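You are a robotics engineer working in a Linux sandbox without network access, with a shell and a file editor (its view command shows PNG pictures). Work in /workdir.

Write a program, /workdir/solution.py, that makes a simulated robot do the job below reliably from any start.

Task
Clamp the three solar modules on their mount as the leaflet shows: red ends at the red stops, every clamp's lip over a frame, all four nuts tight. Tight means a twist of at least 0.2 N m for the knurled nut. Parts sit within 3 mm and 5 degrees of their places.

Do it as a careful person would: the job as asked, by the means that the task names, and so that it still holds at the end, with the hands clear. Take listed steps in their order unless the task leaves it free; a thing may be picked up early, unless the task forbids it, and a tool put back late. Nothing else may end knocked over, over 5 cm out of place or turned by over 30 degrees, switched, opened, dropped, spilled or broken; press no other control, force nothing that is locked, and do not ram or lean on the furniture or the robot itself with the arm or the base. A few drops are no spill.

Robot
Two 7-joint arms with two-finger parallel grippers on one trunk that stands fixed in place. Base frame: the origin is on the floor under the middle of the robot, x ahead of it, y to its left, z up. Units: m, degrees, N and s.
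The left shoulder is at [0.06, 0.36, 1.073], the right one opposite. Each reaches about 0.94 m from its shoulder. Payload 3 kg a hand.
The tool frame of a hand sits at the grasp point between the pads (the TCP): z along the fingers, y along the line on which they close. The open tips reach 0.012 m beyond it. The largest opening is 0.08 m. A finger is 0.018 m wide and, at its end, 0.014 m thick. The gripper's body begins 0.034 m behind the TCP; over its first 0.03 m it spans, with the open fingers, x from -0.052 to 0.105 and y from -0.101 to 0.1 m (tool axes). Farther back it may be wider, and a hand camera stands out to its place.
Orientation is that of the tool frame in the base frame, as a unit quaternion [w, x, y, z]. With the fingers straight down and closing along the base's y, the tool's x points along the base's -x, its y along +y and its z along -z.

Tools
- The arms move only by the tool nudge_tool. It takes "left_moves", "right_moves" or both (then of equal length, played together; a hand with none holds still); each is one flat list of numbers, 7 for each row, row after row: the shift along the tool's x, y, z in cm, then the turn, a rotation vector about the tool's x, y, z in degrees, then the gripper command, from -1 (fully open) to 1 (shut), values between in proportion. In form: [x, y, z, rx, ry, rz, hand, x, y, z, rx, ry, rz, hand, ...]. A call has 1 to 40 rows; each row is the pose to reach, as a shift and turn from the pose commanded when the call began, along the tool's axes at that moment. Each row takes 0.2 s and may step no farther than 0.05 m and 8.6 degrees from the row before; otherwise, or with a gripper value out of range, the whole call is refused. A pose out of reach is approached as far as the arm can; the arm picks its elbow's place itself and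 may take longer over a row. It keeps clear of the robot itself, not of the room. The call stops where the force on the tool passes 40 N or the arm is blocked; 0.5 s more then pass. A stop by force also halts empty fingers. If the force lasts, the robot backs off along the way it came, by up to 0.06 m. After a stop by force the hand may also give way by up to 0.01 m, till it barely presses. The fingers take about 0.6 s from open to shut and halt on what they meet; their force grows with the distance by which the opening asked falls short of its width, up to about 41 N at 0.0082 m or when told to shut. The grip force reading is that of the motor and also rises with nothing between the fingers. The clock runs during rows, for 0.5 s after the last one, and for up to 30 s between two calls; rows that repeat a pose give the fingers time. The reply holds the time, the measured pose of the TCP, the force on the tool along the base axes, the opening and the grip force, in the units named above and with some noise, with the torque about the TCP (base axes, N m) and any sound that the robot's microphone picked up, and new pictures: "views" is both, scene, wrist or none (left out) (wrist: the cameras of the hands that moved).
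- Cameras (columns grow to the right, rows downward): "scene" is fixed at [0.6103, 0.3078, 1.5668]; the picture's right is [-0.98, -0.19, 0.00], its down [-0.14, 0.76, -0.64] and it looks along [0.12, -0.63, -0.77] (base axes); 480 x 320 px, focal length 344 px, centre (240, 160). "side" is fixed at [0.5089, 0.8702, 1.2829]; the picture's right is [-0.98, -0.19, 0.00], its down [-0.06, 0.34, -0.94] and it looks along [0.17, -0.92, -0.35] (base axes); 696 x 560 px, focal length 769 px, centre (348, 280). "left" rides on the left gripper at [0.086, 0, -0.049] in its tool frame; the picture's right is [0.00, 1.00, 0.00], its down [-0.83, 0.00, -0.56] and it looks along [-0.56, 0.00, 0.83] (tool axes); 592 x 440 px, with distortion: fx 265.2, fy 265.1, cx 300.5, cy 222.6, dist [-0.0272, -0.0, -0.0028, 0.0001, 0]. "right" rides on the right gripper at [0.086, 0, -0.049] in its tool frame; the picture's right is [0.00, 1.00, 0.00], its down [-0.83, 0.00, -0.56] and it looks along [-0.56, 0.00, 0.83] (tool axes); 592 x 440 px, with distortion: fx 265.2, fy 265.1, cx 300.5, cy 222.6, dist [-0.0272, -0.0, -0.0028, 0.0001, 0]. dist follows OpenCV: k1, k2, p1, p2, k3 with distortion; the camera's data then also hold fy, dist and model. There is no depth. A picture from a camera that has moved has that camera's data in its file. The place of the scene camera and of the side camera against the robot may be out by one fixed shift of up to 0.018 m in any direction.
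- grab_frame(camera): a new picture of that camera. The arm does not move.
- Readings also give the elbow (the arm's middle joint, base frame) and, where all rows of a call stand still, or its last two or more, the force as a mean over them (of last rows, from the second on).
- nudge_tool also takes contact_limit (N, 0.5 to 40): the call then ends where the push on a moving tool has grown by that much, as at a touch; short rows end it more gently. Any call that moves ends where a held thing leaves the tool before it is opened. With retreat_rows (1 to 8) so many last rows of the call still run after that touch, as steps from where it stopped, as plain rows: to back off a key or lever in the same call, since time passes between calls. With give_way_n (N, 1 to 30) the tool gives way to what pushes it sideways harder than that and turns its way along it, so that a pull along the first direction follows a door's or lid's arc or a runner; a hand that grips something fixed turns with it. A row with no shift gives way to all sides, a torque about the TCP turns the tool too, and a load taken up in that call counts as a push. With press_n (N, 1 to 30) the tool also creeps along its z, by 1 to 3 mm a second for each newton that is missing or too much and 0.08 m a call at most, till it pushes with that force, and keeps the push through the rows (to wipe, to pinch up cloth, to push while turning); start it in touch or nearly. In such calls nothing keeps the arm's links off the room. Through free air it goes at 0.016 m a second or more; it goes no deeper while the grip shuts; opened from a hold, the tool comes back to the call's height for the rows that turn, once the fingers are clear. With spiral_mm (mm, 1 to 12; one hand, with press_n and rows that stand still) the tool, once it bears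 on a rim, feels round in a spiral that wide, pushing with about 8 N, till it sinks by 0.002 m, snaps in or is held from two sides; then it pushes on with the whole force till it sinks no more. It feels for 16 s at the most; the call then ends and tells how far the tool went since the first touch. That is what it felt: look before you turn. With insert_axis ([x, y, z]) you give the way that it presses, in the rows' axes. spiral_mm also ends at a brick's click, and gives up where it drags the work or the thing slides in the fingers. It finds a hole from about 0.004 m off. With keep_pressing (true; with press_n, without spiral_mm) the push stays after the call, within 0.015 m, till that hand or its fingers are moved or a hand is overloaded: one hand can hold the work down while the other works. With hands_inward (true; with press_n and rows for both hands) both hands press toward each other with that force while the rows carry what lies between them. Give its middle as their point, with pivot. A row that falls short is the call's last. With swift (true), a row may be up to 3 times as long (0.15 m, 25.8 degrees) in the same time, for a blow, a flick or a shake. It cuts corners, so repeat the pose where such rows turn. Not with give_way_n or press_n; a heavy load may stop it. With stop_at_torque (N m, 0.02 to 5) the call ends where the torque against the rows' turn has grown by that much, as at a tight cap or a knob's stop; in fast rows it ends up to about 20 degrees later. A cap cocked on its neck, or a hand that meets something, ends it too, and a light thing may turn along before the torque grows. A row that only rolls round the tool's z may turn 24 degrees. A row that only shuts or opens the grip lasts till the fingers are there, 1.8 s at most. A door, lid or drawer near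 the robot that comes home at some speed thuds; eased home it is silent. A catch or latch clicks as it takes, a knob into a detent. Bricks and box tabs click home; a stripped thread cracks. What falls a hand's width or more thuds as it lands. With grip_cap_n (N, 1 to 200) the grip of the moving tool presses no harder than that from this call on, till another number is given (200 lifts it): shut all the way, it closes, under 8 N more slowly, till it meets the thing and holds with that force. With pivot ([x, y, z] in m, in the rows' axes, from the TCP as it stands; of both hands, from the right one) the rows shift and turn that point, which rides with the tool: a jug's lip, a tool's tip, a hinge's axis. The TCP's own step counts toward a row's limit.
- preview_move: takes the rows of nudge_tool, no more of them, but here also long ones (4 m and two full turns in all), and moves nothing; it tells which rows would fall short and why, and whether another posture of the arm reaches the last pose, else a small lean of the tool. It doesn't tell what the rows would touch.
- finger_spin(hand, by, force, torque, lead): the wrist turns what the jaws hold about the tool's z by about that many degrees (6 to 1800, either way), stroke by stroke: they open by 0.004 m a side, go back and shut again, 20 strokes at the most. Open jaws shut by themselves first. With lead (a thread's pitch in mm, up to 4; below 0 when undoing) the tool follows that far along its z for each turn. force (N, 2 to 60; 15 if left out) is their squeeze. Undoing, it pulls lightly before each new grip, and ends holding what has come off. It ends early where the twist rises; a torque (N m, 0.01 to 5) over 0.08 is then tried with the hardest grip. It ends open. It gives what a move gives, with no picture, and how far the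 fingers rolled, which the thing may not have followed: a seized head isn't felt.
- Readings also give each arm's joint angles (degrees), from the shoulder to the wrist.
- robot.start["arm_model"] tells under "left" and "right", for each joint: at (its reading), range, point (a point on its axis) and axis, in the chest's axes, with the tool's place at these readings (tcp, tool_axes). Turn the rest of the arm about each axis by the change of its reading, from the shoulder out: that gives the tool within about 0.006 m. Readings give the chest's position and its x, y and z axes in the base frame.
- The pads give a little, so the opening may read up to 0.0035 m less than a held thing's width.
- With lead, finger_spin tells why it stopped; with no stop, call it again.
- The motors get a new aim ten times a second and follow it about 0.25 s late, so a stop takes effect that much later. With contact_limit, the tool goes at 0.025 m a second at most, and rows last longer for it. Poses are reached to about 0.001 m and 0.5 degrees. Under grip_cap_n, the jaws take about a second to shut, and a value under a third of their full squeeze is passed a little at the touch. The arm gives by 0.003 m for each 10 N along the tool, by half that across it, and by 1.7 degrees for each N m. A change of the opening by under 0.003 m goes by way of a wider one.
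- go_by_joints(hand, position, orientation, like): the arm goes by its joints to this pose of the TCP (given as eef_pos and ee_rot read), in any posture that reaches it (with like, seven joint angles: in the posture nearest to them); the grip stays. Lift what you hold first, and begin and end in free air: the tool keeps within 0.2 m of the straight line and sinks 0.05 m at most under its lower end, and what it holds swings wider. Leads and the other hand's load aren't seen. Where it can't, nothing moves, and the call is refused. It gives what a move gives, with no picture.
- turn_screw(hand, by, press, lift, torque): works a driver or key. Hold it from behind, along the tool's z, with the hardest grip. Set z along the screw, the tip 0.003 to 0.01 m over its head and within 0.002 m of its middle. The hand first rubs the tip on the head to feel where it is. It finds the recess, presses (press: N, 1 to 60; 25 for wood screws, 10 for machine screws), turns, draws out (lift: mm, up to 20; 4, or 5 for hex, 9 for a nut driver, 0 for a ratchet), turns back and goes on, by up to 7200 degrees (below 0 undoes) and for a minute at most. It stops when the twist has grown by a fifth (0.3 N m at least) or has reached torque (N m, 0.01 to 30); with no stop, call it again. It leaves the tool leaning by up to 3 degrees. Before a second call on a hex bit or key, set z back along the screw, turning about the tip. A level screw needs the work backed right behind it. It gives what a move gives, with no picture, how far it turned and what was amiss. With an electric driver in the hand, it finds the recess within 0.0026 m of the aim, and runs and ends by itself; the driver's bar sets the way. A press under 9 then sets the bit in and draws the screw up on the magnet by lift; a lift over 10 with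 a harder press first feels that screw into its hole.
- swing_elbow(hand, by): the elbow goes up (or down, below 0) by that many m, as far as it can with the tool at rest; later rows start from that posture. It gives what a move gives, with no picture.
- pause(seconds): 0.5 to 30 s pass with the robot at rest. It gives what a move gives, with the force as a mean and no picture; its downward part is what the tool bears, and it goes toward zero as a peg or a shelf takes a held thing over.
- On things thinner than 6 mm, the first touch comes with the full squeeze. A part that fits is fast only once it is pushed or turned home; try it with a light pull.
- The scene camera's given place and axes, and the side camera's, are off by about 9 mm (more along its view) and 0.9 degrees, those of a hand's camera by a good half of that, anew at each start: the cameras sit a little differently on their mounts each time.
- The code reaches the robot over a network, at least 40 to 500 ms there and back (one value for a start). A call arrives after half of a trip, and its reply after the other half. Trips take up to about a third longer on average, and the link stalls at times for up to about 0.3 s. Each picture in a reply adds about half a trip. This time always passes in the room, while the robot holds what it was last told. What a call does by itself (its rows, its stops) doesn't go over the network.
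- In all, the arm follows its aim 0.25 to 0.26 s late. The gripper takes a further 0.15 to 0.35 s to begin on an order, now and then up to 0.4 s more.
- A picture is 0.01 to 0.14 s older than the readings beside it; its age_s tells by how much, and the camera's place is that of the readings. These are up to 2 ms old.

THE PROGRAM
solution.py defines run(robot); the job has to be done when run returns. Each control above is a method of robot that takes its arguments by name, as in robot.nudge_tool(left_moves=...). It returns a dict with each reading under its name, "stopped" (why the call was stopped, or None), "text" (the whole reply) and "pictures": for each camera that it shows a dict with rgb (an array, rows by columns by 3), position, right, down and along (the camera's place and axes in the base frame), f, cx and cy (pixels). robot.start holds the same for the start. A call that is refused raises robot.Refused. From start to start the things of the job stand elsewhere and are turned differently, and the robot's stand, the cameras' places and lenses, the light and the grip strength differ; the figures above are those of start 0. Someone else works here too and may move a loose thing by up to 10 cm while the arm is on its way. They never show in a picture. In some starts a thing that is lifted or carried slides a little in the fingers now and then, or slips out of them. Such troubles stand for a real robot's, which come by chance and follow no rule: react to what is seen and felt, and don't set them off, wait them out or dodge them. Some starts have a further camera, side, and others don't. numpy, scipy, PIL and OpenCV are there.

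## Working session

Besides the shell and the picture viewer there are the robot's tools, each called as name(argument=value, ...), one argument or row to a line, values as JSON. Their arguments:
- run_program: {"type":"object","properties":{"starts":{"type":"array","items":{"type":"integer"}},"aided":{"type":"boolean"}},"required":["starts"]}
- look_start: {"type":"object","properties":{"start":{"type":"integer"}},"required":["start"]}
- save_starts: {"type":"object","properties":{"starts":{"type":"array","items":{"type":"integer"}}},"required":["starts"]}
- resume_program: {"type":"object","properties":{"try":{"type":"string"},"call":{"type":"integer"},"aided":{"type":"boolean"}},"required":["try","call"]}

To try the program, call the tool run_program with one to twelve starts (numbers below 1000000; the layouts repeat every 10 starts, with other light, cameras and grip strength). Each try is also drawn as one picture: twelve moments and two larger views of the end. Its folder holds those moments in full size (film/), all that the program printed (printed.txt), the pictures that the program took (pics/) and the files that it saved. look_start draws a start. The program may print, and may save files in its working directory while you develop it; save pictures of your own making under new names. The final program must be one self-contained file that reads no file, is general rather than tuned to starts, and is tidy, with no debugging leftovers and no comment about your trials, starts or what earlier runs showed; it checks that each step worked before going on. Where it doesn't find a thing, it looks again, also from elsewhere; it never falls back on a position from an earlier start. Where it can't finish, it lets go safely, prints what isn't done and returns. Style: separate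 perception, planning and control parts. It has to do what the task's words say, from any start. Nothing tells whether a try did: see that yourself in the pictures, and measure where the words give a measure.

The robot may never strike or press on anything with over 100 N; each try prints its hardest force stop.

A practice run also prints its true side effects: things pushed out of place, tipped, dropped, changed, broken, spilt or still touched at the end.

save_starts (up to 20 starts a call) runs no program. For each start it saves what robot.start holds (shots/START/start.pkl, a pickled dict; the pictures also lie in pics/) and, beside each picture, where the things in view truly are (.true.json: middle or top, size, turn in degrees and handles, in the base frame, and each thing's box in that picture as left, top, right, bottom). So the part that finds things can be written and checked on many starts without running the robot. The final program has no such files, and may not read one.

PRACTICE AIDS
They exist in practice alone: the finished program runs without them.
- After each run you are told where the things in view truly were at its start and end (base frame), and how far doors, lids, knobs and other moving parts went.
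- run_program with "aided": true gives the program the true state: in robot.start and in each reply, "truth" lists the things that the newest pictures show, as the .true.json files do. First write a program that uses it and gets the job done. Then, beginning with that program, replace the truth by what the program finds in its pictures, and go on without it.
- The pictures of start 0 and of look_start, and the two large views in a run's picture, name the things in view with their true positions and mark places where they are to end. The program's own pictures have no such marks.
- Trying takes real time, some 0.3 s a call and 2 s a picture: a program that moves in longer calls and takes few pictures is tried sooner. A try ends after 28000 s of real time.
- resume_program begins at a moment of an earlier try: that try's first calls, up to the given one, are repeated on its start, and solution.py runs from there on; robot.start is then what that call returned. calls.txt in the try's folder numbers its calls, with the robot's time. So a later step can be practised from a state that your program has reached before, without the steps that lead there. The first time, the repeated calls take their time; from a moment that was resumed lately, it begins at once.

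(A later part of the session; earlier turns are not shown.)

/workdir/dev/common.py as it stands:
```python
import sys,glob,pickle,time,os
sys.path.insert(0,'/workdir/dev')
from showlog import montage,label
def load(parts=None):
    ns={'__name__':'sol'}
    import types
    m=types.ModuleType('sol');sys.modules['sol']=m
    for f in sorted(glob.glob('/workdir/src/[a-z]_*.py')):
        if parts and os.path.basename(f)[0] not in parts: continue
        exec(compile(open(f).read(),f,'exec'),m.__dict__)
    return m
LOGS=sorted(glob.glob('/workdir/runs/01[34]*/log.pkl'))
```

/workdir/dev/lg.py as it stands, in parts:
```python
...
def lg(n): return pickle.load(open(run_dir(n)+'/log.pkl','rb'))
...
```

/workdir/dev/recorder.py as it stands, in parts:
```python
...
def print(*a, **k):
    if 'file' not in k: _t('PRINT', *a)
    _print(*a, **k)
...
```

run_program(
  starts=[112,113,114,115,116,117,118,119,120,121,122,123],
  aided=true,
)

```text
start 112: the program ran to its end; ended at 2524 s after 713 calls; force stops 0; side effects: none; picture: runs/022_start112/film.png
truly, at the start (base frame, m): solar module middle [0.687, 0.008, 0.747], turned -97.0 degrees; solar module middle [0.795, -0.429, 0.747], turned 105.0 degrees; solar module middle [0.75, -0.579, 0.747], turned -18.0 degrees; end clamp middle [0.567, 0.08, 0.749], turned 135.0 degrees; mid clamp middle [0.609, -0.08, 0.747], turned -45.0 degrees; mid clamp middle [0.602, -0.203, 0.747], turned -19.0 degrees; end clamp middle [0.691, -0.214, 0.749], turned 2.0 degrees; knurled nut middle [0.696, -0.271, 0.748], turned -2.0 degrees; knurled nut middle [0.625, -0.295, 0.748], turned -111.0 degrees; knurled nut middle [0.612, -0.379, 0.748], turned 51.0 degrees; knurled nut middle [0.671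, -0.464, 0.748], turned -131.0 degrees
truly, at the end (base frame, m): solar module middle [0.791, -0.229, 0.777], turned 90.0 degrees; solar module middle [0.79, -0.154, 0.777], turned -90.0 degrees; solar module middle [0.789, -0.305, 0.777], turned -90.0 degrees; end clamp middle [0.789, -0.121, 0.779], turned -90.0 degrees; mid clamp middle [0.79, -0.192, 0.78], turned -89.0 degrees; mid clamp middle [0.79, -0.267, 0.78], turned 83.0 degrees; end clamp middle [0.79, -0.34, 0.779], turned 90.0 degrees; knurled nut middle [0.696, -0.271, 0.748], turned -2.0 degrees; knurled nut middle [0.625, -0.295, 0.748], turned -111.0 degrees; knurled nut middle [0.79, -0.268, 0.796], turned -108.0 degrees; knurled nut middle [0.667, -0.474, 0.75], turned -140.0 degrees
Setback: the mid clamp slipped out of the fingers.
Setback: the hand can't bring the mid clamp to its place as it is held.
Setback: the knurled nut slipped out of the fingers.
Setback: knurled nut 2 did not get tight.
Setback: knurled nut 2 did not get tight.
Setback: knurled nut 2 did not get tight.
Setback: knurled nut 2 did not get tight.
Setback: knurled nut 2 did not get tight.
Setback: knurled nut 2 did not get tight.
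Setback: knurled nut 2 did not get tight.
Setback: knurled nut 2 did not get tight.
Stopping: gave up on knurled nut 2.
Not done: knurled nut 2 is not tight; knurled nut 3 is not in place; knurled nut 1 is not in place; knurled nut 4 is not in place.
strokes 9tttttttt 9tttttttt 3!tttttttt 9tttttttt 9tttttttt 9tttttttt 9tttttttt 9tttttttt

start 113: the program ran to its end; ended at 2505 s after 733 calls; force stops 0; side effects: none; picture: runs/022_start113/film.png
truly, at the start (base frame, m): solar module middle [0.804, 0.063, 0.747], turned 128.0 degrees; solar module middle [0.828, -0.416, 0.747], turned -65.0 degrees; solar module middle [0.742, -0.538, 0.747], turned -88.0 degrees; end clamp middle [0.623, -0.009, 0.749], turned -154.0 degrees; mid clamp middle [0.599, -0.098, 0.747], turned 115.0 degrees; mid clamp middle [0.685, -0.082, 0.747], turned -73.0 degrees; end clamp middle [0.625, -0.195, 0.749], turned 71.0 degrees; knurled nut middle [0.758, -0.214, 0.748], turned 103.0 degrees; knurled nut middle [0.613, -0.317, 0.748], turned -120.0 degrees; knurled nut middle [0.643, -0.373, 0.748], turned 123.0 degrees; knurled nut middle [0.584, -0.369, 0.748], turned -171.0 degrees
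truly, at the end (base frame, m): solar module middle [0.791, -0.105, 0.777], turned -90.0 degrees; solar module middle [0.791, -0.179, 0.777], turned 90.0 degrees; solar module middle [0.789, -0.255, 0.777], turned -90.0 degrees; end clamp middle [0.79, -0.07, 0.779], turned -90.0 degrees; mid clamp middle [0.791, -0.217, 0.78], turned -98.0 degrees; mid clamp middle [0.79, -0.143, 0.78], turned -90.0 degrees; end clamp middle [0.79, -0.288, 0.779], turned 90.0 degrees; knurled nut middle [0.65, -0.263, 0.748], turned 104.0 degrees; knurled nut middle [0.79, -0.218, 0.796], turned 175.0 degrees; knurled nut middle [0.643, -0.373, 0.748], turned 123.0 degrees; knurled nut middle [0.584, -0.369, 0.748], turned -171.0 degrees
Setback: knurled nut 2 did not get tight.
Setback: knurled nut 2 did not get tight.
Setback: knurled nut 2 did not get tight.
Setback: knurled nut 2 did not get tight.
Setback: knurled nut 2 did not get tight.
Setback: knurled nut 2 did not get tight.
Setback: knurled nut 2 did not get tight.
Setback: knurled nut 2 did not get tight.
Setback: knurled nut 2 did not get tight.
Stopping: gave up on knurled nut 2.
Not done: knurled nut 2 is not tight; knurled nut 3 is not in place; knurled nut 1 is not in place; knurled nut 4 is not in place.
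strokes 9tttttttt 9tttttttt 9tttttttt 9tttttttt 9tttttttt 9!tttttttt 2!tttttttt 9tttttttt 9tttttttt

start 114: the program ran to its end; ended at 2930 s after 832 calls; force stops 0; side effects: none; picture: runs/022_start114/film.png
truly, at the start (base frame, m): solar module middle [0.837, 0.028, 0.747], turned -160.0 degrees; solar module middle [0.693, -0.477, 0.747], turned 83.0 degrees; solar module middle [0.779, -0.598, 0.747], turned -64.0 degrees; end clamp middle [0.674, -0.015, 0.749], turned -153.0 degrees; mid clamp middle [0.617, 0.048, 0.747], turned 159.0 degrees; mid clamp middle [0.652, -0.152, 0.747], turned 94.0 degrees; end clamp middle [0.676, -0.204, 0.749], turned 87.0 degrees; knurled nut middle [0.644, -0.369, 0.748], turned 162.0 degrees; knurled nut middle [0.605, -0.201, 0.748], turned 166.0 degrees; knurled nut middle [0.572, -0.285, 0.748], turned 161.0 degrees; knurled nut middle [0.577, -0.39, 0.748], turned 49.0 degrees
truly, at the end (base frame, m): solar module middle [0.789, -0.155, 0.777], turned -90.0 degrees; solar module middle [0.791, -0.23, 0.777], turned 90.0 degrees; solar module middle [0.789, -0.306, 0.777], turned -90.0 degrees; end clamp middle [0.789, -0.122, 0.779], turned -90.0 degrees; mid clamp middle [0.79, -0.268, 0.78], turned 84.0 degrees; mid clamp middle [0.791, -0.192, 0.78], turned 91.0 degrees; end clamp middle [0.79, -0.339, 0.779], turned 90.0 degrees; knurled nut middle [0.644, -0.369, 0.748], turned 162.0 degrees; knurled nut middle [0.605, -0.201, 0.748], turned 166.0 degrees; knurled nut middle [0.79, -0.267, 0.796], turned 104.0 degrees; knurled nut middle [0.577, -0.39, 0.748], turned 49.0 degrees
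Setback: the solar module slipped out of the fingers.
Setback: the solar module slipped out of the fingers.
Setback: mid clamp 1 did not go home.
Setback: knurled nut 2 did not get tight.
Setback: knurled nut 2 did not get tight.
Setback: knurled nut 2 did not get tight.
Setback: knurled nut 2 did not get tight.
Setback: knurled nut 2 did not get tight.
Setback: knurled nut 2 did not get tight.
Setback: knurled nut 2 did not get tight.
Setback: knurled nut 2 did not get tight.
Setback: knurled nut 2 did not get tight.
Stopping: gave up on knurled nut 2.
Not done: knurled nut 2 is not tight; knurled nut 3 is not in place; knurled nut 1 is not in place; knurled nut 4 is not in place.
strokes 9tttttttt 9tttttttt 9tttttttt 9tttttttt 9!tttttttt 9tttttttt 9tttttttt 9tttttttt 9tttttttt

start 115: the program ran to its end; ended at 1257 s after 469 calls; force stops 0; side effects: none; picture: runs/022_start115/film.png
truly, at the start (base frame, m): solar module middle [0.847, 0.043, 0.747], turned -106.0 degrees; solar module middle [0.795, -0.431, 0.747], turned -106.0 degrees; solar module middle [0.744, -0.568, 0.747], turned 158.0 degrees; end clamp middle [0.624, 0.09, 0.749], turned 140.0 degrees; mid clamp middle [0.587, 0.004, 0.747], turned 146.0 degrees; mid clamp middle [0.691, -0.203, 0.747], turned 18.0 degrees; end clamp middle [0.694, -0.285, 0.749], turned -173.0 degrees; knurled nut middle [0.55, -0.226, 0.748], turned -37.0 degrees; knurled nut middle [0.551, -0.297, 0.748], turned 161.0 degrees; knurled nut middle [0.623, -0.407, 0.748], turned -87.0 degrees; knurled nut middle [0.549, -0.374, 0.748], turned -160.0 degrees
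truly, at the end (base frame, m): solar module middle [0.79, -0.155, 0.777], turned -90.0 degrees; solar module middle [0.79, -0.305, 0.777], turned -90.0 degrees; solar module middle [0.79, -0.23, 0.777], turned 90.0 degrees; end clamp middle [0.791, -0.121, 0.779], turned -90.0 degrees; mid clamp middle [0.791, -0.267, 0.78], turned -89.0 degrees; mid clamp middle [0.789, -0.192, 0.78], turned 92.0 degrees; end clamp middle [0.75, -0.45, 0.749], turned 89.0 degrees; knurled nut middle [0.55, -0.226, 0.748], turned -37.0 degrees; knurled nut middle [0.551, -0.297, 0.748], turned 161.0 degrees; knurled nut middle [0.623, -0.407, 0.748], turned -87.0 degrees; knurled nut middle [0.549, -0.374, 0.748], turned -160.0 degrees
Setback: the fingers did not close on the solar module.
Setback: the hand can't bring the mid clamp to its place as it is held.
Setback: the hand can't bring the mid clamp to its place as it is held.
Setback: the end clamp slipped out of the fingers.
Setback: no end clamp was found within reach.
Setback: no end clamp was found within reach.
Setback: end clamp 1 did not go home.
Setback: end clamp 1 did not go home.
Setback: the end clamp slipped out of the fingers.
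Setback: end clamp 1 did not go home.
Setback: no end clamp was found within reach.
Setback: no end clamp was found within reach.
Stopping: gave up on end clamp 1.
Not done: end clamp 1 is not in place; knurled nut 2 is not in place; knurled nut 3 is not in place; knurled nut 1 is not in place; knurled nut 4 is not in place.
strokes

start 116: the program ran to its end; ended at 2844 s after 743 calls; force stops 0; side effects: none; picture: runs/022_start116/film.png
truly, at the start (base frame, m): solar module middle [0.826, 0.043, 0.747], turned 116.0 degrees; solar module middle [0.906, -0.463, 0.747], turned -90.0 degrees; solar module middle [0.731, -0.551, 0.747], turned 111.0 degrees; end clamp middle [0.563, 0.06, 0.749], turned 54.0 degrees; mid clamp middle [0.601, -0.103, 0.747], turned 30.0 degrees; mid clamp middle [0.59, -0.027, 0.747], turned -157.0 degrees; end clamp middle [0.557, -0.195, 0.749], turned 77.0 degrees; knurled nut middle [0.756, -0.145, 0.748], turned 91.0 degrees; knurled nut middle [0.751, -0.319, 0.748], turned 85.0 degrees; knurled nut middle [0.611, -0.336, 0.748], turned -164.0 degrees; knurled nut middle [0.668, -0.449, 0.748], turned 67.0 degrees
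truly, at the end (base frame, m): solar module middle [0.79, -0.155, 0.777], turned -90.0 degrees; solar module middle [0.79, -0.305, 0.777], turned -90.0 degrees; solar module middle [0.79, -0.231, 0.777], turned 90.0 degrees; end clamp middle [0.791, -0.121, 0.779], turned -90.0 degrees; mid clamp middle [0.791, -0.192, 0.78], turned 91.0 degrees; mid clamp middle [0.79, -0.268, 0.78], turned -93.0 degrees; end clamp middle [0.79, -0.339, 0.779], turned 89.0 degrees; knurled nut middle [0.65, -0.154, 0.748], turned 102.0 degrees; knurled nut middle [0.65, -0.274, 0.748], turned 84.0 degrees; knurled nut middle [0.611, -0.336, 0.748], turned -164.0 degrees; knurled nut middle [0.79, -0.267, 0.796], turned 25.0 degrees
Setback: knurled nut 2 did not get tight.
Setback: knurled nut 2 did not get tight.
Setback: knurled nut 2 did not get tight.
Setback: knurled nut 2 did not get tight.
Setback: knurled nut 2 did not get tight.
Setback: knurled nut 2 did not get tight.
Setback: knurled nut 2 did not get tight.
Setback: knurled nut 2 did not get tight.
Setback: knurled nut 2 did not get tight.
Stopping: gave up on knurled nut 2.
Not done: knurled nut 2 is not tight; knurled nut 3 is not in place; knurled nut 1 is not in place; knurled nut 4 is not in place.
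strokes 9tttttttt 9tttttttt 9tttttttt 9tttttttt 9tttttttt 9tttttttt 9tttttttt 9tttttttt 9tttttttt

start 117: the program ran to its end; ended at 2701 s after 736 calls; force stops 0; side effects: none; picture: runs/022_start117/film.png
truly, at the start (base frame, m): solar module middle [0.751, 0.014, 0.747], turned -133.0 degrees; solar module middle [0.703, -0.443, 0.747], turned -88.0 degrees; solar module middle [0.688, -0.588, 0.747], turned -140.0 degrees; end clamp middle [0.631, -0.041, 0.749], turned -40.0 degrees; mid clamp middle [0.545, -0.073, 0.747], turned 5.0 degrees; mid clamp middle [0.654, -0.157, 0.747], turned -83.0 degrees; end clamp middle [0.644, -0.226, 0.749], turned 41.0 degrees; knurled nut middle [0.573, -0.253, 0.748], turned 58.0 degrees; knurled nut middle [0.614, -0.35, 0.748], turned -73.0 degrees; knurled nut middle [0.632, -0.283, 0.748], turned 93.0 degrees; knurled nut middle [0.593, -0.427, 0.748], turned -171.0 degrees
truly, at the end (base frame, m): solar module middle [0.79, -0.305, 0.777], turned -90.0 degrees; solar module middle [0.79, -0.23, 0.777], turned 90.0 degrees; solar module middle [0.79, -0.155, 0.777], turned -90.0 degrees; end clamp middle [0.79, -0.122, 0.779], turned -90.0 degrees; mid clamp middle [0.789, -0.268, 0.78], turned 85.0 degrees; mid clamp middle [0.791, -0.192, 0.78], turned -89.0 degrees; end clamp middle [0.79, -0.339, 0.779], turned 90.0 degrees; knurled nut middle [0.79, -0.267, 0.796], turned 17.0 degrees; knurled nut middle [0.614, -0.35, 0.748], turned -73.0 degrees; knurled nut middle [0.632, -0.283, 0.748], turned 93.0 degrees; knurled nut middle [0.593, -0.427, 0.748], turned -171.0 degrees
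Setback: the hand can't bring the mid clamp to its place as it is held.
Setback: knurled nut 2 did not get tight.
Setback: knurled nut 2 did not get tight.
Setback: knurled nut 2 did not get tight.
Setback: knurled nut 2 did not get tight.
Setback: knurled nut 2 did not get tight.
Setback: knurled nut 2 did not get tight.
Setback: knurled nut 2 did not get tight.
Setback: knurled nut 2 did not get tight.
Setback: knurled nut 2 did not get tight.
Stopping: gave up on knurled nut 2.
Not done: knurled nut 2 is not tight; knurled nut 3 is not in place; knurled nut 1 is not in place; knurled nut 4 is not in place.
strokes 9tttttttt 9tttttttt 9tttttttt 9tttttttt 9tttttttt 9tttttttt 9tttttttt 9tttttttt 9tttttttt

start 118: the program ran to its end; ended at 2692 s after 792 calls; force stops 0; side effects: none; picture: runs/022_start118/film.png
truly, at the start (base frame, m): solar module middle [0.863, 0.066, 0.747], turned 35.0 degrees; solar module middle [0.776, -0.393, 0.747], turned -85.0 degrees; solar module middle [0.848, -0.48, 0.747], turned -87.0 degrees; end clamp middle [0.673, 0.13, 0.749], turned -65.0 degrees; mid clamp middle [0.683, 0.005, 0.747], turned 106.0 degrees; mid clamp middle [0.654, -0.111, 0.747], turned 100.0 degrees; end clamp middle [0.58, -0.154, 0.749], turned 156.0 degrees; knurled nut middle [0.645, -0.185, 0.748], turned 148.0 degrees; knurled nut middle [0.755, -0.2, 0.748], turned -135.0 degrees; knurled nut middle [0.684, -0.267, 0.748], turned -118.0 degrees; knurled nut middle [0.632, -0.26, 0.748], turned -4.0 degrees
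truly, at the end (base frame, m): solar module middle [0.79, -0.105, 0.777], turned -90.0 degrees; solar module middle [0.79, -0.256, 0.777], turned -90.0 degrees; solar module middle [0.791, -0.181, 0.777], turned 90.0 degrees; end clamp middle [0.789, -0.071, 0.779], turned -90.0 degrees; mid clamp middle [0.79, -0.218, 0.78], turned 84.0 degrees; mid clamp middle [0.79, -0.142, 0.78], turned -89.0 degrees; end clamp middle [0.79, -0.29, 0.779], turned 90.0 degrees; knurled nut middle [0.645, -0.185, 0.748], turned 148.0 degrees; knurled nut middle [0.651, -0.323, 0.748], turned -135.0 degrees; knurled nut middle [0.684, -0.267, 0.748], turned -118.0 degrees; knurled nut middle [0.79, -0.217, 0.796], turned -89.0 degrees
Setback: the hand can't bring the mid clamp to its place as it is held.
Setback: the hand can't bring the mid clamp to its place as it is held.
Setback: knurled nut 2 did not get tight.
Setback: knurled nut 2 did not get tight.
Setback: knurled nut 2 did not get tight.
Setback: knurled nut 2 did not get tight.
Setback: knurled nut 2 did not get tight.
Setback: knurled nut 2 did not get tight.
Setback: knurled nut 2 did not get tight.
Setback: knurled nut 2 did not get tight.
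Setback: knurled nut 2 did not get tight.
Stopping: gave up on knurled nut 2.
Not done: knurled nut 2 is not tight; knurled nut 3 is not in place; knurled nut 1 is not in place; knurled nut 4 is not in place.
strokes 9tttttttt 9tttttttt 9tttttttt 9tttttttt 9tttttttt 9!tttttttt 2!tttttttt 9tttttttt 9tttttttt

start 119: the program ran to its end; ended at 2771 s after 814 calls; force stops 0; side effects: none; picture: runs/022_start119/film.png
truly, at the start (base frame, m): solar module middle [0.832, 0.049, 0.747], turned -96.0 degrees; solar module middle [0.802, -0.462, 0.747], turned -71.0 degrees; solar module middle [0.655, -0.596, 0.747], turned 158.0 degrees; end clamp middle [0.6, 0.077, 0.749], turned -152.0 degrees; mid clamp middle [0.67, -0.04, 0.747], turned 17.0 degrees; mid clamp middle [0.868, -0.032, 0.747], turned -13.0 degrees; end clamp middle [0.653, -0.106, 0.749], turned 80.0 degrees; knurled nut middle [0.646, -0.176, 0.748], turned 126.0 degrees; knurled nut middle [0.619, -0.265, 0.748], turned 56.0 degrees; knurled nut middle [0.669, -0.418, 0.748], turned -92.0 degrees; knurled nut middle [0.552, -0.358, 0.748], turned -93.0 degrees
truly, at the end (base frame, m): solar module middle [0.79, -0.23, 0.777], turned 89.0 degrees; solar module middle [0.79, -0.155, 0.777], turned -90.0 degrees; solar module middle [0.789, -0.306, 0.777], turned -90.0 degrees; end clamp middle [0.791, -0.121, 0.779], turned -90.0 degrees; mid clamp middle [0.79, -0.192, 0.78], turned 91.0 degrees; mid clamp middle [0.79, -0.268, 0.78], turned 83.0 degrees; end clamp middle [0.791, -0.339, 0.779], turned 90.0 degrees; knurled nut middle [0.646, -0.176, 0.748], turned 126.0 degrees; knurled nut middle [0.619, -0.265, 0.748], turned 56.0 degrees; knurled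 nut middle [0.669, -0.418, 0.748], turned -92.0 degrees; knurled nut middle [0.79, -0.267, 0.796], turned -171.0 degrees
Setback: the fingers did not close on the solar module.
Setback: the fingers did not close on the solar module.
Setback: the fingers did not close on the solar module.
Setback: the fingers did not close on the solar module.
Setback: knurled nut 2 did not get tight.
Setback: knurled nut 2 did not get tight.
Setback: knurled nut 2 did not get tight.
Setback: knurled nut 2 did not get tight.
Setback: knurled nut 2 did not get tight.
Setback: knurled nut 2 did not get tight.
Setback: knurled nut 2 did not get tight.
Setback: knurled nut 2 did not get tight.
Setback: knurled nut 2 did not get tight.
Stopping: gave up on knurled nut 2.
Not done: knurled nut 2 is not tight; knurled nut 3 is not in place; knurled nut 1 is not in place; knurled nut 4 is not in place.
strokes 9tttttttt 9tttttttt 9tttttttt 7!tttttttt 9tttttttt 6!t!ssstt 9tttttttt 9tttttttt 9tttttttt

start 120: the program ran to its end; ended at 2448 s after 705 calls; force stops 0; side effects: none; picture: runs/022_start120/film.png
truly, at the start (base frame, m): solar module middle [0.726, 0.013, 0.747], turned 99.0 degrees; solar module middle [0.845, -0.468, 0.747], turned -91.0 degrees; solar module middle [0.724, -0.609, 0.747], turned -108.0 degrees; end clamp middle [0.557, -0.025, 0.749], turned 45.0 degrees; mid clamp middle [0.577, -0.217, 0.747], turned -155.0 degrees; mid clamp middle [0.667, -0.156, 0.747], turned -158.0 degrees; end clamp middle [0.636, -0.306, 0.749], turned 123.0 degrees; knurled nut middle [0.641, -0.22, 0.748], turned 105.0 degrees; knurled nut middle [0.664, -0.444, 0.748], turned 22.0 degrees; knurled nut middle [0.754, -0.301, 0.748], turned 36.0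 degrees; knurled nut middle [0.556, -0.475, 0.748], turned -130.0 degrees
truly, at the end (base frame, m): solar module middle [0.79, -0.305, 0.777], turned -90.0 degrees; solar module middle [0.791, -0.23, 0.777], turned 90.0 degrees; solar module middle [0.79, -0.155, 0.777], turned -90.0 degrees; end clamp middle [0.791, -0.339, 0.779], turned 90.0 degrees; mid clamp middle [0.791, -0.268, 0.78], turned -95.0 degrees; mid clamp middle [0.79, -0.192, 0.78], turned -90.0 degrees; end clamp middle [0.79, -0.122, 0.779], turned -90.0 degrees; knurled nut middle [0.641, -0.22, 0.748], turned 105.0 degrees; knurled nut middle [0.79, -0.267, 0.796], turned -18.0 degrees; knurled nut middle [0.65, -0.374, 0.748], turned 36.0 degrees; knurled nut middle [0.556, -0.475, 0.748], turned -130.0 degrees
Setback: knurled nut 2 did not get tight.
Setback: knurled nut 2 did not get tight.
Setback: knurled nut 2 did not get tight.
Setback: knurled nut 2 did not get tight.
Setback: knurled nut 2 did not get tight.
Setback: knurled nut 2 did not get tight.
Setback: knurled nut 2 did not get tight.
Setback: knurled nut 2 did not get tight.
Setback: knurled nut 2 did not get tight.
Stopping: gave up on knurled nut 2.
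Not done: knurled nut 2 is not tight; knurled nut 3 is not in place; knurled nut 1 is not in place; knurled nut 4 is not in place.
strokes 9tttttttt 9tttttttt 1!tttttttt 9tttttttt 9tttttttt 9tttttttt 9tttttttt 9tttttttt 9tttttttt

start 121: the program ran to its end; ended at 2884 s after 844 calls; force stops 0; side effects: none; picture: runs/022_start121/film.png
truly, at the start (base frame, m): solar module middle [0.818, -0.027, 0.747], turned 83.0 degrees; solar module middle [0.712, -0.447, 0.747], turned -91.0 degrees; solar module middle [0.75, -0.585, 0.747], turned -29.0 degrees; end clamp middle [0.866, 0.063, 0.749], turned 44.0 degrees; mid clamp middle [0.639, -0.12, 0.747], turned 79.0 degrees; mid clamp middle [0.561, -0.015, 0.747], turned -179.0 degrees; end clamp middle [0.561, -0.284, 0.749], turned -124.0 degrees; knurled nut middle [0.674, -0.248, 0.748], turned -12.0 degrees; knurled nut middle [0.625, -0.325, 0.748], turned 16.0 degrees; knurled nut middle [0.608, -0.439, 0.748], turned 51.0 degrees; knurled nut middle [0.577, -0.509, 0.748], turned 42.0 degrees
truly, at the end (base frame, m): solar module middle [0.79, -0.155, 0.777], turned -90.0 degrees; solar module middle [0.791, -0.231, 0.777], turned 90.0 degrees; solar module middle [0.789, -0.306, 0.777], turned -90.0 degrees; end clamp middle [0.79, -0.34, 0.779], turned 90.0 degrees; mid clamp middle [0.79, -0.193, 0.78], turned 91.0 degrees; mid clamp middle [0.79, -0.268, 0.78], turned -95.0 degrees; end clamp middle [0.789, -0.121, 0.779], turned -90.0 degrees; knurled nut middle [0.674, -0.248, 0.748], turned -12.0 degrees; knurled nut middle [0.625, -0.325, 0.748], turned 16.0 degrees; knurled nut middle [0.79, -0.267, 0.796], turned 8.0 degrees; knurled nut middle [0.577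, -0.509, 0.748], turned 42.0 degrees
Setback: the hand can't bring the solar module to its place as it is held.
Setback: the hand can't bring the solar module to its place as it is held.
Setback: the hand can't bring the mid clamp to its place as it is held.
Setback: knurled nut 2 did not get tight.
Setback: knurled nut 2 did not get tight.
Setback: knurled nut 2 did not get tight.
Setback: knurled nut 2 did not get tight.
Setback: knurled nut 2 did not get tight.
Setback: knurled nut 2 did not get tight.
Setback: knurled nut 2 did not get tight.
Setback: knurled nut 2 did not get tight.
Setback: knurled nut 2 did not get tight.
Stopping: gave up on knurled nut 2.
Not done: knurled nut 2 is not tight; knurled nut 3 is not in place; knurled nut 1 is not in place; knurled nut 4 is not in place.
strokes 9tttttttt 9tttttttt 9tttttttt 9tttttttt 9tttttttt 9tttttttt 9tttttttt 9tttttttt 9tttttttt

start 122: the program ran to its end; ended at 2576 s after 706 calls; force stops 0; side effects: none; picture: runs/022_start122/film.png
truly, at the start (base frame, m): solar module middle [0.687, 0.008, 0.747], turned -97.0 degrees; solar module middle [0.795, -0.429, 0.747], turned 105.0 degrees; solar module middle [0.75, -0.579, 0.747], turned -18.0 degrees; end clamp middle [0.567, 0.08, 0.749], turned 135.0 degrees; mid clamp middle [0.609, -0.08, 0.747], turned -45.0 degrees; mid clamp middle [0.602, -0.203, 0.747], turned -19.0 degrees; end clamp middle [0.691, -0.214, 0.749], turned 2.0 degrees; knurled nut middle [0.696, -0.271, 0.748], turned -2.0 degrees; knurled nut middle [0.625, -0.295, 0.748], turned -111.0 degrees; knurled nut middle [0.612, -0.379, 0.748], turned 51.0 degrees; knurled nut middle [0.671, -0.464, 0.748], turned -131.0 degrees
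truly, at the end (base frame, m): solar module middle [0.791, -0.23, 0.777], turned 90.0 degrees; solar module middle [0.79, -0.156, 0.777], turned -90.0 degrees; solar module middle [0.79, -0.305, 0.777], turned -90.0 degrees; end clamp middle [0.791, -0.122, 0.779], turned -90.0 degrees; mid clamp middle [0.791, -0.267, 0.78], turned 86.0 degrees; mid clamp middle [0.79, -0.192, 0.78], turned -89.0 degrees; end clamp middle [0.79, -0.339, 0.779], turned 90.0 degrees; knurled nut middle [0.696, -0.271, 0.748], turned -2.0 degrees; knurled nut middle [0.625, -0.295, 0.748], turned -111.0 degrees; knurled nut middle [0.79, -0.268, 0.796], turned 12.0 degrees; knurled nut middle [0.671, -0.464, 0.748], turned -131.0 degrees
Setback: knurled nut 2 did not get tight.
Setback: knurled nut 2 did not get tight.
Setback: knurled nut 2 did not get tight.
Setback: knurled nut 2 did not get tight.
Setback: knurled nut 2 did not get tight.
Setback: knurled nut 2 did not get tight.
Setback: knurled nut 2 did not get tight.
Setback: knurled nut 2 did not get tight.
Setback: knurled nut 2 did not get tight.
Stopping: gave up on knurled nut 2.
Not done: knurled nut 2 is not tight; knurled nut 3 is not in place; knurled nut 1 is not in place; knurled nut 4 is not in place.
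strokes 9tttttttt 9tttttttt 9tttttttt 9tttttttt 9tttttttt 9tttttttt 9tttttttt 9tttttttt 9tttttttt

start 123: the program ran to its end; ended at 2487 s after 730 calls; force stops 0; side effects: none; picture: runs/022_start123/film.png
truly, at the start (base frame, m): solar module middle [0.804, 0.063, 0.747], turned 128.0 degrees; solar module middle [0.828, -0.416, 0.747], turned -65.0 degrees; solar module middle [0.742, -0.538, 0.747], turned -88.0 degrees; end clamp middle [0.623, -0.009, 0.749], turned -154.0 degrees; mid clamp middle [0.599, -0.098, 0.747], turned 115.0 degrees; mid clamp middle [0.685, -0.082, 0.747], turned -73.0 degrees; end clamp middle [0.625, -0.195, 0.749], turned 71.0 degrees; knurled nut middle [0.758, -0.214, 0.748], turned 103.0 degrees; knurled nut middle [0.613, -0.317, 0.748], turned -120.0 degrees; knurled nut middle [0.643, -0.373, 0.748], turned 123.0 degrees; knurled nut middle [0.584, -0.369, 0.748], turned -171.0 degrees
truly, at the end (base frame, m): solar module middle [0.789, -0.105, 0.777], turned -90.0 degrees; solar module middle [0.79, -0.18, 0.777], turned 89.0 degrees; solar module middle [0.789, -0.255, 0.777], turned -90.0 degrees; end clamp middle [0.79, -0.07, 0.779], turned -90.0 degrees; mid clamp middle [0.789, -0.218, 0.78], turned -96.0 degrees; mid clamp middle [0.79, -0.142, 0.78], turned -89.0 degrees; end clamp middle [0.791, -0.288, 0.779], turned 90.0 degrees; knurled nut middle [0.65, -0.263, 0.748], turned 103.0 degrees; knurled nut middle [0.79, -0.217, 0.796], turned -172.0 degrees; knurled nut middle [0.643, -0.373, 0.748], turned 123.0 degrees; knurled nut middle [0.584, -0.369, 0.748], turned -171.0 degrees
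Setback: knurled nut 2 did not get tight.
Setback: knurled nut 2 did not get tight.
Setback: knurled nut 2 did not get tight.
Setback: knurled nut 2 did not get tight.
Setback: knurled nut 2 did not get tight.
Setback: knurled nut 2 did not get tight.
Setback: knurled nut 2 did not get tight.
Setback: knurled nut 2 did not get tight.
Setback: knurled nut 2 did not get tight.
Stopping: gave up on knurled nut 2.
Not done: knurled nut 2 is not tight; knurled nut 3 is not in place; knurled nut 1 is not in place; knurled nut 4 is not in place.
strokes 9tttttttt 9tttttttt 5!tttttttt 5!t!ssstt 9tttttttt 9tttttttt 9tttttttt 9tttttttt 9!tttttttt
```

```bash
cd /workdir; grep -n "stroke" runs/022_start120/trace.txt | head -12; grep -n "stroke" runs/022_start119/trace.txt | sed -n 38,52p; cd dev; python - <<'E'
from lg import *
for d,lim in (('../runs/015_start100',400),('../runs/022_start119',900)):
  L=lg(d)['log'];n=0
  for i,(kw,rep) in enumerate(L):
    if kw.get('stop_at_torque') and (d[8:11]=='015' and n<14 or rep['stopped']):
        r=np.array(kw['right_moves']).reshape(-1,7);n+=1
        print(i,kw['stop_at_torque'],len(r),r[:,5].min().round(1),r[-1,5].round(2),rep['right_moment'],(rep['stopped'] or '')[:20])
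E
cat m_b.txt
```

```text
72: 199  541.0 stroke 0.22 False yaw -98 Mz 0.05 grip 27.6 
73: 201  551.6 stroke 0.22 False yaw -98 Mz 0.04 grip 26.9 
74: 203  562.1 stroke 0.22 False yaw -98 Mz 0.03 grip 27.0 
75: 205  572.7 stroke 0.22 False yaw -98 Mz 0.15 grip 27.0 
76: 207  583.5 stroke 0.22 False yaw -98 Mz 0.08 grip 26.8 
77: 209  594.3 stroke 0.22 False yaw -98 Mz 0.16 grip 26.9 
78: 211  604.9 stroke 0.22 False yaw -98 Mz 0.21 grip 27.5 
79: 213  615.2 stroke 0.22 False yaw -98 Mz 0.2 grip 27.2 
84: 261  779.1 stroke 0.22 False yaw -98 Mz 0.19 grip 27.0 
85: 263  789.6 stroke 0.22 False yaw -98 Mz 0.2 grip 26.8 
86: 265  800.8 stroke 0.22 False yaw -98 Mz 0.15 grip 26.7 
87: 267  811.6 stroke 0.22 False yaw -98 Mz 0.07 grip 27.3 
139: 560 1839.8 stroke 0.22 False yaw -98 Mz 0.28 grip 40.9 
140: 562 1850.2 stroke 0.22 False yaw -98 Mz 0.28 grip 41.5 
141: 564 1860.7 stroke 0.22 False yaw -98 Mz 0.27 grip 41.4 
142: 566 1871.1 stroke 0.22 False yaw -98 Mz 0.23 grip 41.2 
147: 606 1985.0 stroke 0.10 True yaw 190 Mz -0.06 grip 10.6 
148: 608 1990.0 stroke 0.22 True yaw 97 Mz -0.18 grip 41.0 
149: 610 1998.9 stroke 0.30 False yaw -98 Mz 0.34 grip 40.8 
150: 612 2009.6 stroke 0.30 False yaw -98 Mz 0.22 grip 40.9 
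151: 614 2020.1 stroke 0.30 False yaw -98 Mz 0.31 grip 40.8 
152: 616 2031.8 stroke 0.22 False yaw -98 Mz 0.29 grip 40.9 
153: 618 2042.4 stroke 0.22 False yaw -98 Mz 0.35 grip 41.0 
158: 666 2201.9 stroke 0.22 False yaw -98 Mz 0.26 grip 41.2 
159: 668 2212.5 stroke 0.22 False yaw -98 Mz 0.24 grip 41.0 
160: 670 2223.1 stroke 0.22 False yaw -98 Mz 0.35 grip 40.9 
161: 672 2233.6 stroke 0.22 False yaw -98 Mz 0.33 grip 41.1 
228 0.1 4 24.0 95.98 [-0.04, 0.01, 0.0] 
234 0.1 28 -288.1 -0.08 [0.04, -0.04, 0.02] 
235 0.1 28 -288.2 -0.24 [0.01, -0.04, -0.01] 
236 0.1 28 -288.3 -0.32 [-0.01, -0.06, -0.01] 
237 0.1 27 -287.9 0.09 [0.04, 0.02, 0.02] 
238 0.1 28 -288.2 -0.24 [0.05, 0.0, 0.0] 
239 0.1 27 -287.8 0.16 [0.07, -0.1, 0.04] 
240 0.1 27 -287.9 0.09 [0.0, -0.06, -0.01] 
241 0.1 28 -288.0 -0.0 [-0.02, -0.03, 0.07] stopped in row 20 (r
270 0.1 5 19.2 96.01 [-0.05, 0.0, 0.03] 
272 0.1 27 -287.9 0.06 [0.02, -0.01, 0.0] 
273 0.1 28 -288.2 -0.18 [0.08, -0.02, 0.02] 
274 0.1 28 -288.2 -0.18 [0.02, -0.02, -0.02] 
275 0.1 27 -287.9 0.14 [-0.05, 0.01, 0.0] 
279 0.1 27 -287.7 0.3 [0.0, 0.05, -0.04] stopped in row 19 (r
320 0.1 27 -287.7 0.32 [-0.03, 0.04, 0.0] stopped in row 20 (r
364 0.1 27 -287.8 0.2 [-0.05, 0.03, 0.07] stopped in row 20 (r
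487 0.1 28 -288.0 -0.05 [0.04, -0.01, 0.05] stopped in row 28 (r
605 0.1 28 -288.1 -0.05 [-0.03, -0.01, -0.06] stopped in row 15 (r
607 0.22 32 22.0 287.92 [-0.06, 0.23, -0.18] stopped in row 9 (ri
10 t679 cpu34 calls 308 room 0.168 lim -7 miss 0.0 posts 9 left 0 [-6, 36]
11 t565 cpu75 calls 285 room 0.176 lim 21 miss 0.0 posts 3 left 1 [-61, 22] Setback: no solar module was found within reach. Stopping: gave up on solar module 3. Not done: solar module 3 is not in place; mid clamp 1 is not
12 t640 cpu186 calls 285 room 0.181 lim 14 miss 0.0 posts 8 left 0 [-9]
13 t672 cpu180 calls 304 room 0.177 lim 21 miss 0.0 posts 5 left 0 [10, -21]
14 t877 cpu119 calls 398 room 0.179 lim 18 miss 0.0 posts 8 left 0 [-22, -7, -8]
15 t772 cpu118 calls 347 room 0.177 lim 20 miss 0.0 posts 4 left 1 [-35, -8]
16 t990 cpu85 calls 453 room 0.177 lim 17 miss 0.0 posts 7 left 1 [-33, -40, -19, -21]
17 t618 cpu69 calls 277 room 0.185 lim 14 miss 0.0 posts 3 left 0 [-18]
18 t391 cpu39 calls 205 room 0.177 lim 26 miss 0.0 posts 6 left 0 [] Setback: no solar module was found within reach. Stopping: gave up on solar module 3. Not done: solar module 3 is not in place; mid clamp 1 is not
19 t508 cpu45 calls 261 room 0.186 lim 24 miss 0.0 posts 4 left 0 [-39, -8] Setback: no mid clamp was found within reach. Stopping: gave up on mid clamp 2. Not done: mid clamp 2 is not in place; end clamp 2 is not in
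20 t419 cpu49 calls 217 room 0.176 lim 22 miss 0.0 posts 6 left 0 [-27] Setback: no solar module was found within reach. Stopping: gave up on solar module 3. Not done: solar module 3 is not in place; mid clamp 1 is not
21 t588 cpu26 calls 305 room 0.176 lim 19 miss 0.0 posts 1 left 0 [-13] Setback: no end clamp was found within reach. Stopping: gave up on end clamp 1. Not done: end clamp 1 is not in place; knurled nut 2 is not 
22 t408 cpu28 calls 215 room 0.175 lim 20 miss 0.0 posts 6 left 0 [-15] Setback: no solar module was found within reach. Stopping: gave up on solar module 3. Not done: solar module 3 is not in place; mid clamp 1 is not
23 t702 cpu43 calls 316 room 0.177 lim 19 miss 0.0 posts 4 left 0 [10, -4, -21]
24 t655 cpu27 calls 292 room 0.180 lim 21 miss 0.0 posts 6 left 0 [-7, -17]
25 t830 cpu33 calls 377 room 0.175 lim 15 miss 0.0 posts 7 left 1 [-35, -8]
26 t674 cpu34 calls 303 room 0.177 lim 22 miss 0.0 posts 5 left 0 [-42]
27 t656 cpu37 calls 290 room 0.187 lim 17 miss 0.0 posts 4 left 0 [-18, -22]
28 t588 cpu24 calls 264 room 0.177 lim 19 miss 0.0 posts 3 left 0 []
29 t761 cpu60 calls 343 room 0.187 lim 16 miss 0.0 posts 6 left 0 [-35, -60]
30 t667 cpu35 calls 296 room 0.165 lim -4 miss 0.0 posts 9 left 0 [36, -14, -14]
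31 t776 cpu34 calls 348 room 0.176 lim 16 miss 0.0 posts 4 left 1 [-61, -32]
32 t764 cpu37 calls 341 room 0.173 lim 7 miss 0.0 posts 9 left 1 [-29, -8, -8]
33 t436 cpu29 calls 225 room 0.177 lim 22 miss 0.0 posts 2 left 0 [10] Setback: no solar module was found within reach. Stopping: gave up on solar module 3. Not done: solar module 3 is not in place; mid clamp 1 is not
34 t757 cpu30 calls 344 room 0.179 lim 20 miss 0.0 posts 6 left 0 [-9, -17]
35 t392 cpu17 calls 205 room 0.177 lim 20 miss 0.0 posts 2 left 0 [16] Setback: no solar module was found within reach. Stopping: gave up on solar module 3. Not done: solar module 3 is not in place; mid clamp 1 is not
36 t716 cpu33 calls 311 room 0.177 lim 17 miss 0.0 posts 3 left 1 [-40, -19, -21]
37 t451 cpu42 calls 231 room 0.176 lim 19 miss 0.0 posts 2 left 0 [-18, -18] Setback: no solar module was found within reach. Stopping: gave up on solar module 3. Not done: solar module 3 is not in place; mid clamp 1 is not
38 t693 cpu18 calls 315 room 0.177 lim 13 miss 0.0 posts 2 left 0 [13]
39 t779 cpu78 calls 351 room 0.166 lim 13 miss 0.0 posts 9 left 0 [-35, -91, -58] Setback: the right elbow found no free way.
40 t655 cpu23 calls 293 room 0.176 lim 21 miss 0.0 posts 7 left 0 [-6, -8]
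41 t759 cpu28 calls 336 room 0.176 lim 13 miss 0.0 posts 5 left 1 [-61, 26, -63, -8, -8]
42 t763 cpu31 calls 340 room 0.171 lim 21 miss 0.0 posts 7 left 1 [-22, -4, 18, -15]
43 t630 cpu36 calls 278 room 0.177 lim 22 miss 0.0 posts 3 left 0 [10, -21]
44 t699 cpu28 calls 317 room 0.175 lim 23 miss 0.0 posts 5 left 0 [18]
45 t704 cpu23 calls 312 room 0.177 lim 15 miss 0.0 posts 4 left 1 [-35]
46 t868 cpu46 calls 390 room 0.177 lim 17 miss 0.0 posts 5 left 1 [-40, -19, -21]
47 t778 cpu57 calls 355 room 0.187 lim 21 miss 0.0 posts 6 left 0 [-18, -18, -9]
48 t706 cpu30 calls 323 room 0.175 lim 15 miss 0.0 posts 0 left 0 [18, -14]
49 t780 cpu57 calls 352 room 0.187 lim 17 miss 0.0 posts 6 left 1 [-42, -60]
50 t833 cpu51 calls 384 room 0.162 lim -2 miss 0.0 posts 9 left 0 [-6, 36]
51 t710 cpu38 calls 313 room 0.176 lim 13 miss 0.0 posts 4 left 1 [-61, 26]
52 t809 cpu27 calls 361 room 0.170 lim 7 miss 0.0 posts 12 left 1 [-22, -29]
53 t620 cpu17 calls 278 room 0.177 lim 22 miss 0.0 posts 5 left 0 [10, -13]
54 t727 cpu16 calls 332 room 0.178 lim 12 miss 0.0 posts 8 left 0 [-8]
55 t716 cpu14 calls 314 room 0.177 lim 15 miss 0.0 posts 4 left 1 [-35]
56 t850 cpu22 calls 382 room 0.175 lim 14 miss 0.0 posts 4 left 0 [-28, -29, -19]
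57 t908 cpu27 calls 419 room 0.143 lim 2 miss 0.0 posts 8 left 0 [-18, -9, 22, -35, -41]
58 t622 cpu21 calls 278 room 0.177 lim 14 miss 0.0 posts 4 left 0 [-48]
59 t810 cpu57 calls 368 room 0.187 lim 18 miss 0.0 posts 6 left 0 [-35, -91, -18]
60 t428 cpu79 calls 226 room 0.176 lim 20 miss 0.0 posts 4 left 0 [11] Setback: no solar module was found within reach. Stopping: gave up on solar module 3. Not done: solar module 3 is not in place; mid clamp 1 is not
61 t555 cpu21 calls 284 room 0.176 lim 26 miss 0.0 posts 4 left 0 [-16] Setback: no end clamp was found within reach. Stopping: gave up on end clamp 1. Not done: end clamp 1 is not in place; knurled nut 2 is not 
62 t742 cpu24 calls 331 room 0.175 lim 10 miss 0.0 posts 12 left 1 [-22, -29]
63 t704 cpu15 calls 318 room 0.177 lim 23 miss 0.0 posts 5 left 0 [10, 18]
64 t926 cpu31 calls 424 room 0.179 lim 16 miss 0.0 posts 9 left 0 [-22, -7, -24, -17]
65 t674 cpu16 calls 292 room 0.177 lim 11 miss 0.0 posts 8 left 1 [14, -35]
66 t765 cpu22 calls 335 room 0.177 lim 16 miss 0.0 posts 4 left 1 [-39, -21]
67 t692 cpu15 calls 307 room 0.179 lim 20 miss 0.0 posts 5 left 0 [-9]
68 t646 cpu13 calls 294 room 0.177 lim 22 miss 0.0 posts 7 left 0 []
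69 t410 cpu31 calls 214 room 0.186 lim 18 miss 0.0 posts 5 left 0 [-60] Setback: no solar module was found within reach. Stopping: gave up on solar module 3. Not done: solar module 3 is not in place; mid clamp 1 is not
```

```bash
cd /workdir; for n in 112 115 117 118 121; do echo == $n; grep -B5 "can't bring" runs/022_start$n/trace.txt | grep -v "next_move [a-z 0-9]*:" | cut -c1-210; done; cat dev/t_ev.py
```

```text
== 112
 102  291.6 find_parts knu [0.625, -0.294, 0.757] 8/0 0.90; mid [0.602, -0.203, 0.755] 161/0 0.89; knu [0.672, -0.464, 0.757] 11/0 0.88; mid [0.616, -0.072, 0.754] -8/0 0.88; knu [0.612, -0.379, 0.756] -2/0 0.8
 104  307.3 find_parts end [0.562, 0.071, 0.758] -45/0 0.58 
 104  307.3 next_move mid clamp 1 (again): right mid clamp [0.6157, -0.0717, 0.7546] yaw -7.9 tilt 0.0 -> tool yaw -8 lean 0 skew 0 off 0 open 50 cost 0  
 108  319.3 pick width 0.0279 force 32.3 held [1.2, 0.0, -0.2] 
 108  319.3 PRINT Setback: the hand can't bring the mid clamp to its place as it is held.
== 115
 134  365.6 pick width 0.0275 force 40.6 held [-0.2, 0.0, -0.2] 
 138  372.6    nudge_tool {'contact_limit': 6} [0.6503, -0.1933, 0.7608] F [0.2, -0.6, -0.5] o 0.0275 stopped in row 8 (right hand): the force on the tool changed by as much as was asked; the  []
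 142  380.8 next_move mid clamp 2 (again): right mid clamp [0.6502, -0.1928, 0.7554] yaw 19.0 tilt 0.0 -> tool yaw 19 lean 0 skew 0 off 0 open 50 cost 0  
 146  391.0 pick width 0.0275 force 40.7 held [-0.8, 0.0, -0.4] 
 146  391.0 PRINT Setback: the hand can't bring the mid clamp to its place as it is held.
--
 170  438.4 find_parts mid [0.65, -0.194, 0.755] 19/0 0.92; knu [0.622, -0.406, 0.758] 8/0 0.87; knu [0.549, -0.227, 0.757] 4/0 0.87; knu [0.549, -0.373, 0.757] -10/0 0.83; knu [0.551, -0.297, 0.757] -2/0 0.83;
 172  451.2 find_parts end [0.554, -0.231, 0.758] -31/0 0.54 
 172  451.2 next_move mid clamp 2 (again): right mid clamp [0.6501, -0.1943, 0.7549] yaw 19.1 tilt 0.0 -> tool yaw 19 lean 0 skew 0 off 0 open 50 cost 0  
 176  462.2 pick width 0.0277 force 40.7 held [-0.8, 0.0, 0.5] 
 176  462.2 PRINT Setback: the hand can't bring the mid clamp to its place as it is held.
== 117
  77  220.6 placed_part solar module 0.95 [-0.3, -0.8, -0.0] mm [0.1, -0.1, -0.0] deg 
  77  220.6 placed_part solar module 0.93 [-0.2, 0.4, -0.1] mm [-0.2, -0.1, 0.5] deg 
  79  228.5 next_move mid clamp 1 (again): right mid clamp [0.5453, -0.0734, 0.7551] yaw 5.5 tilt 0.0 -> tool yaw 5 lean 0 skew 0 off 0 open 50 cost 0  
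  83  240.1 pick width 0.0277 force 28.2 held [1.1, 0.0, -0.1] 
  83  240.1 PRINT Setback: the hand can't bring the mid clamp to its place as it is held.
== 118
 113  324.3 placed_part solar module 0.88 [0.7, -0.4, -0.0] mm [0.7, -0.1, 0.4] deg 
 113  324.3 placed_part solar module 0.87 [0.1, 0.2, -0.1] mm [-0.7, -0.1, -0.4] deg 
 115  329.8 next_move mid clamp 1 (again): right mid clamp [0.6833, 0.0055, 0.7553] yaw 105.8 tilt 0.0 -> tool yaw -74 lean 0 skew 0 off 0 open 50 cost 0  
 119  340.1 pick width 0.0272 force 34.4 held [1.6, 0.0, 1.3] 
 119  340.1 PRINT Setback: the hand can't bring the mid clamp to its place as it is held.
--
 160  439.2 placed_part mid clamp 0.88 [0.4, -0.8, 0.7] mm [0.2, -0.3, 1.6] deg 
 162  442.7 find_parts end [0.757, -0.124, 0.759] -90/0 0.53 (4.4s)
 162  442.7 next_move mid clamp 2 (again): right mid clamp [0.6539, -0.1102, 0.7547] yaw 100.0 tilt 0.0 -> tool yaw 100 lean 0 skew 0 off 0 open 42 cost 6  
 166  456.7 pick width 0.0278 force 34.3 held [-0.9, 0.0, 0.1] 
 166  456.7 PRINT Setback: the hand can't bring the mid clamp to its place as it is held.
== 121
  89  269.8    nudge_tool {'contact_limit': 6} [0.6743, -0.0066, 0.7563] F [0.6, 0.2, -0.1] o 0.0546 stopped in row 7 (right hand): the force on the tool changed by as much as was asked; the  []
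  93  278.6 found_again end clamp [0.7296, 0.066, 0.7582] yaw 44.3 tilt 0.0 -> [0.7335, 0.0702, 0.7579] yaw 43.9 tilt 0.0 
  93  278.6 next_move solar module 3 (again): right solar module [0.7303, -0.0133, 0.7541] yaw 173.0 tilt 0.0 -> tool yaw -7 lean 0 skew 0 off 43 open 77 cost 4  
  97  292.4 pick width 0.0547 force 25.0 held [-0.2, 0.0, -1.1] 
  97  292.4 PRINT Setback: the hand can't bring the solar module to its place as it is held.
--
 101  300.3    nudge_tool {'contact_limit': 6} [0.6876, -0.0092, 0.755] F [0.2, 0.3, -0.8] o 0.0547 stopped in row 8 (right hand): the force on the tool changed by as much as was asked; the  []
 121  343.4 find_parts knu [0.577, -0.51, 0.757] -22/0 0.95; sol [0.73, -0.014, 0.754] 173/0 0.89; knu [0.674, -0.248, 0.757] -1/0 0.89; mid [0.639, -0.12, 0.755] 79/0 0.87; mid [0.561, -0.015, 0.755] 1/0 0.86;
 123  359.8 next_move solar module 3 (again): right solar module [0.7297, -0.0142, 0.7541] yaw 172.5 tilt 0.0 -> tool yaw -7 lean 0 skew 0 off 43 open 77 cost 4  
 127  371.9 pick width 0.0545 force 25.1 held [-1.8, 0.0, 2.1] 
 127  371.9 PRINT Setback: the hand can't bring the solar module to its place as it is held.
--
 187  520.9 placed_part mid clamp 0.90 [0.3, -0.5, 0.8] mm [0.2, -0.1, 1.8] deg 
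 189  524.8 find_parts end [0.756, -0.191, 0.758] 88/0 0.53 
 189  524.8 next_move mid clamp 2 (again): right mid clamp [0.6385, -0.1198, 0.755] yaw 79.6 tilt 0.0 -> tool yaw 80 lean 0 skew 0 off 0 open 50 cost 0  
 193  536.3 pick width 0.0277 force 25.5 held [1.2, 0.0, -1.0] 
 193  536.3 PRINT Setback: the hand can't bring the mid clamp to its place as it is held.
from lg import *
np.set_printoptions(linewidth=220,suppress=True,precision=4)
def show(n,a,b,kind,r=0.16):
    L=lg(n)['log'];last=None
    for i in range(a,b+1):
        kw,rep=L[i];s=sideof(kw);t=toolof(rep,s)
        tr=[(x['name'][:3],x['centre'],x['yaw'],x.get('tilt')) for x in rep.get('truth',[]) if kind in x['name'] and np.linalg.norm(np.array(x['centre'][:2])-t.p[:2])<r]
        print(i,rep['clock'],t.p,'%.0f'%tool_yaw(s,t),'o',rep[s+'_opening'],'F',rep[s+'_ft_force'],'P' if rep['pictures'] else '','STOP' if rep['stopped'] else '',tr if tr!=last and tr else '');last=tr or last
if __name__=='__main__':
  for a in sys.argv[1:]:
    n,x,y,k=a.split(',');print('==',a);show(int(n),int(x),int(y),k)
```

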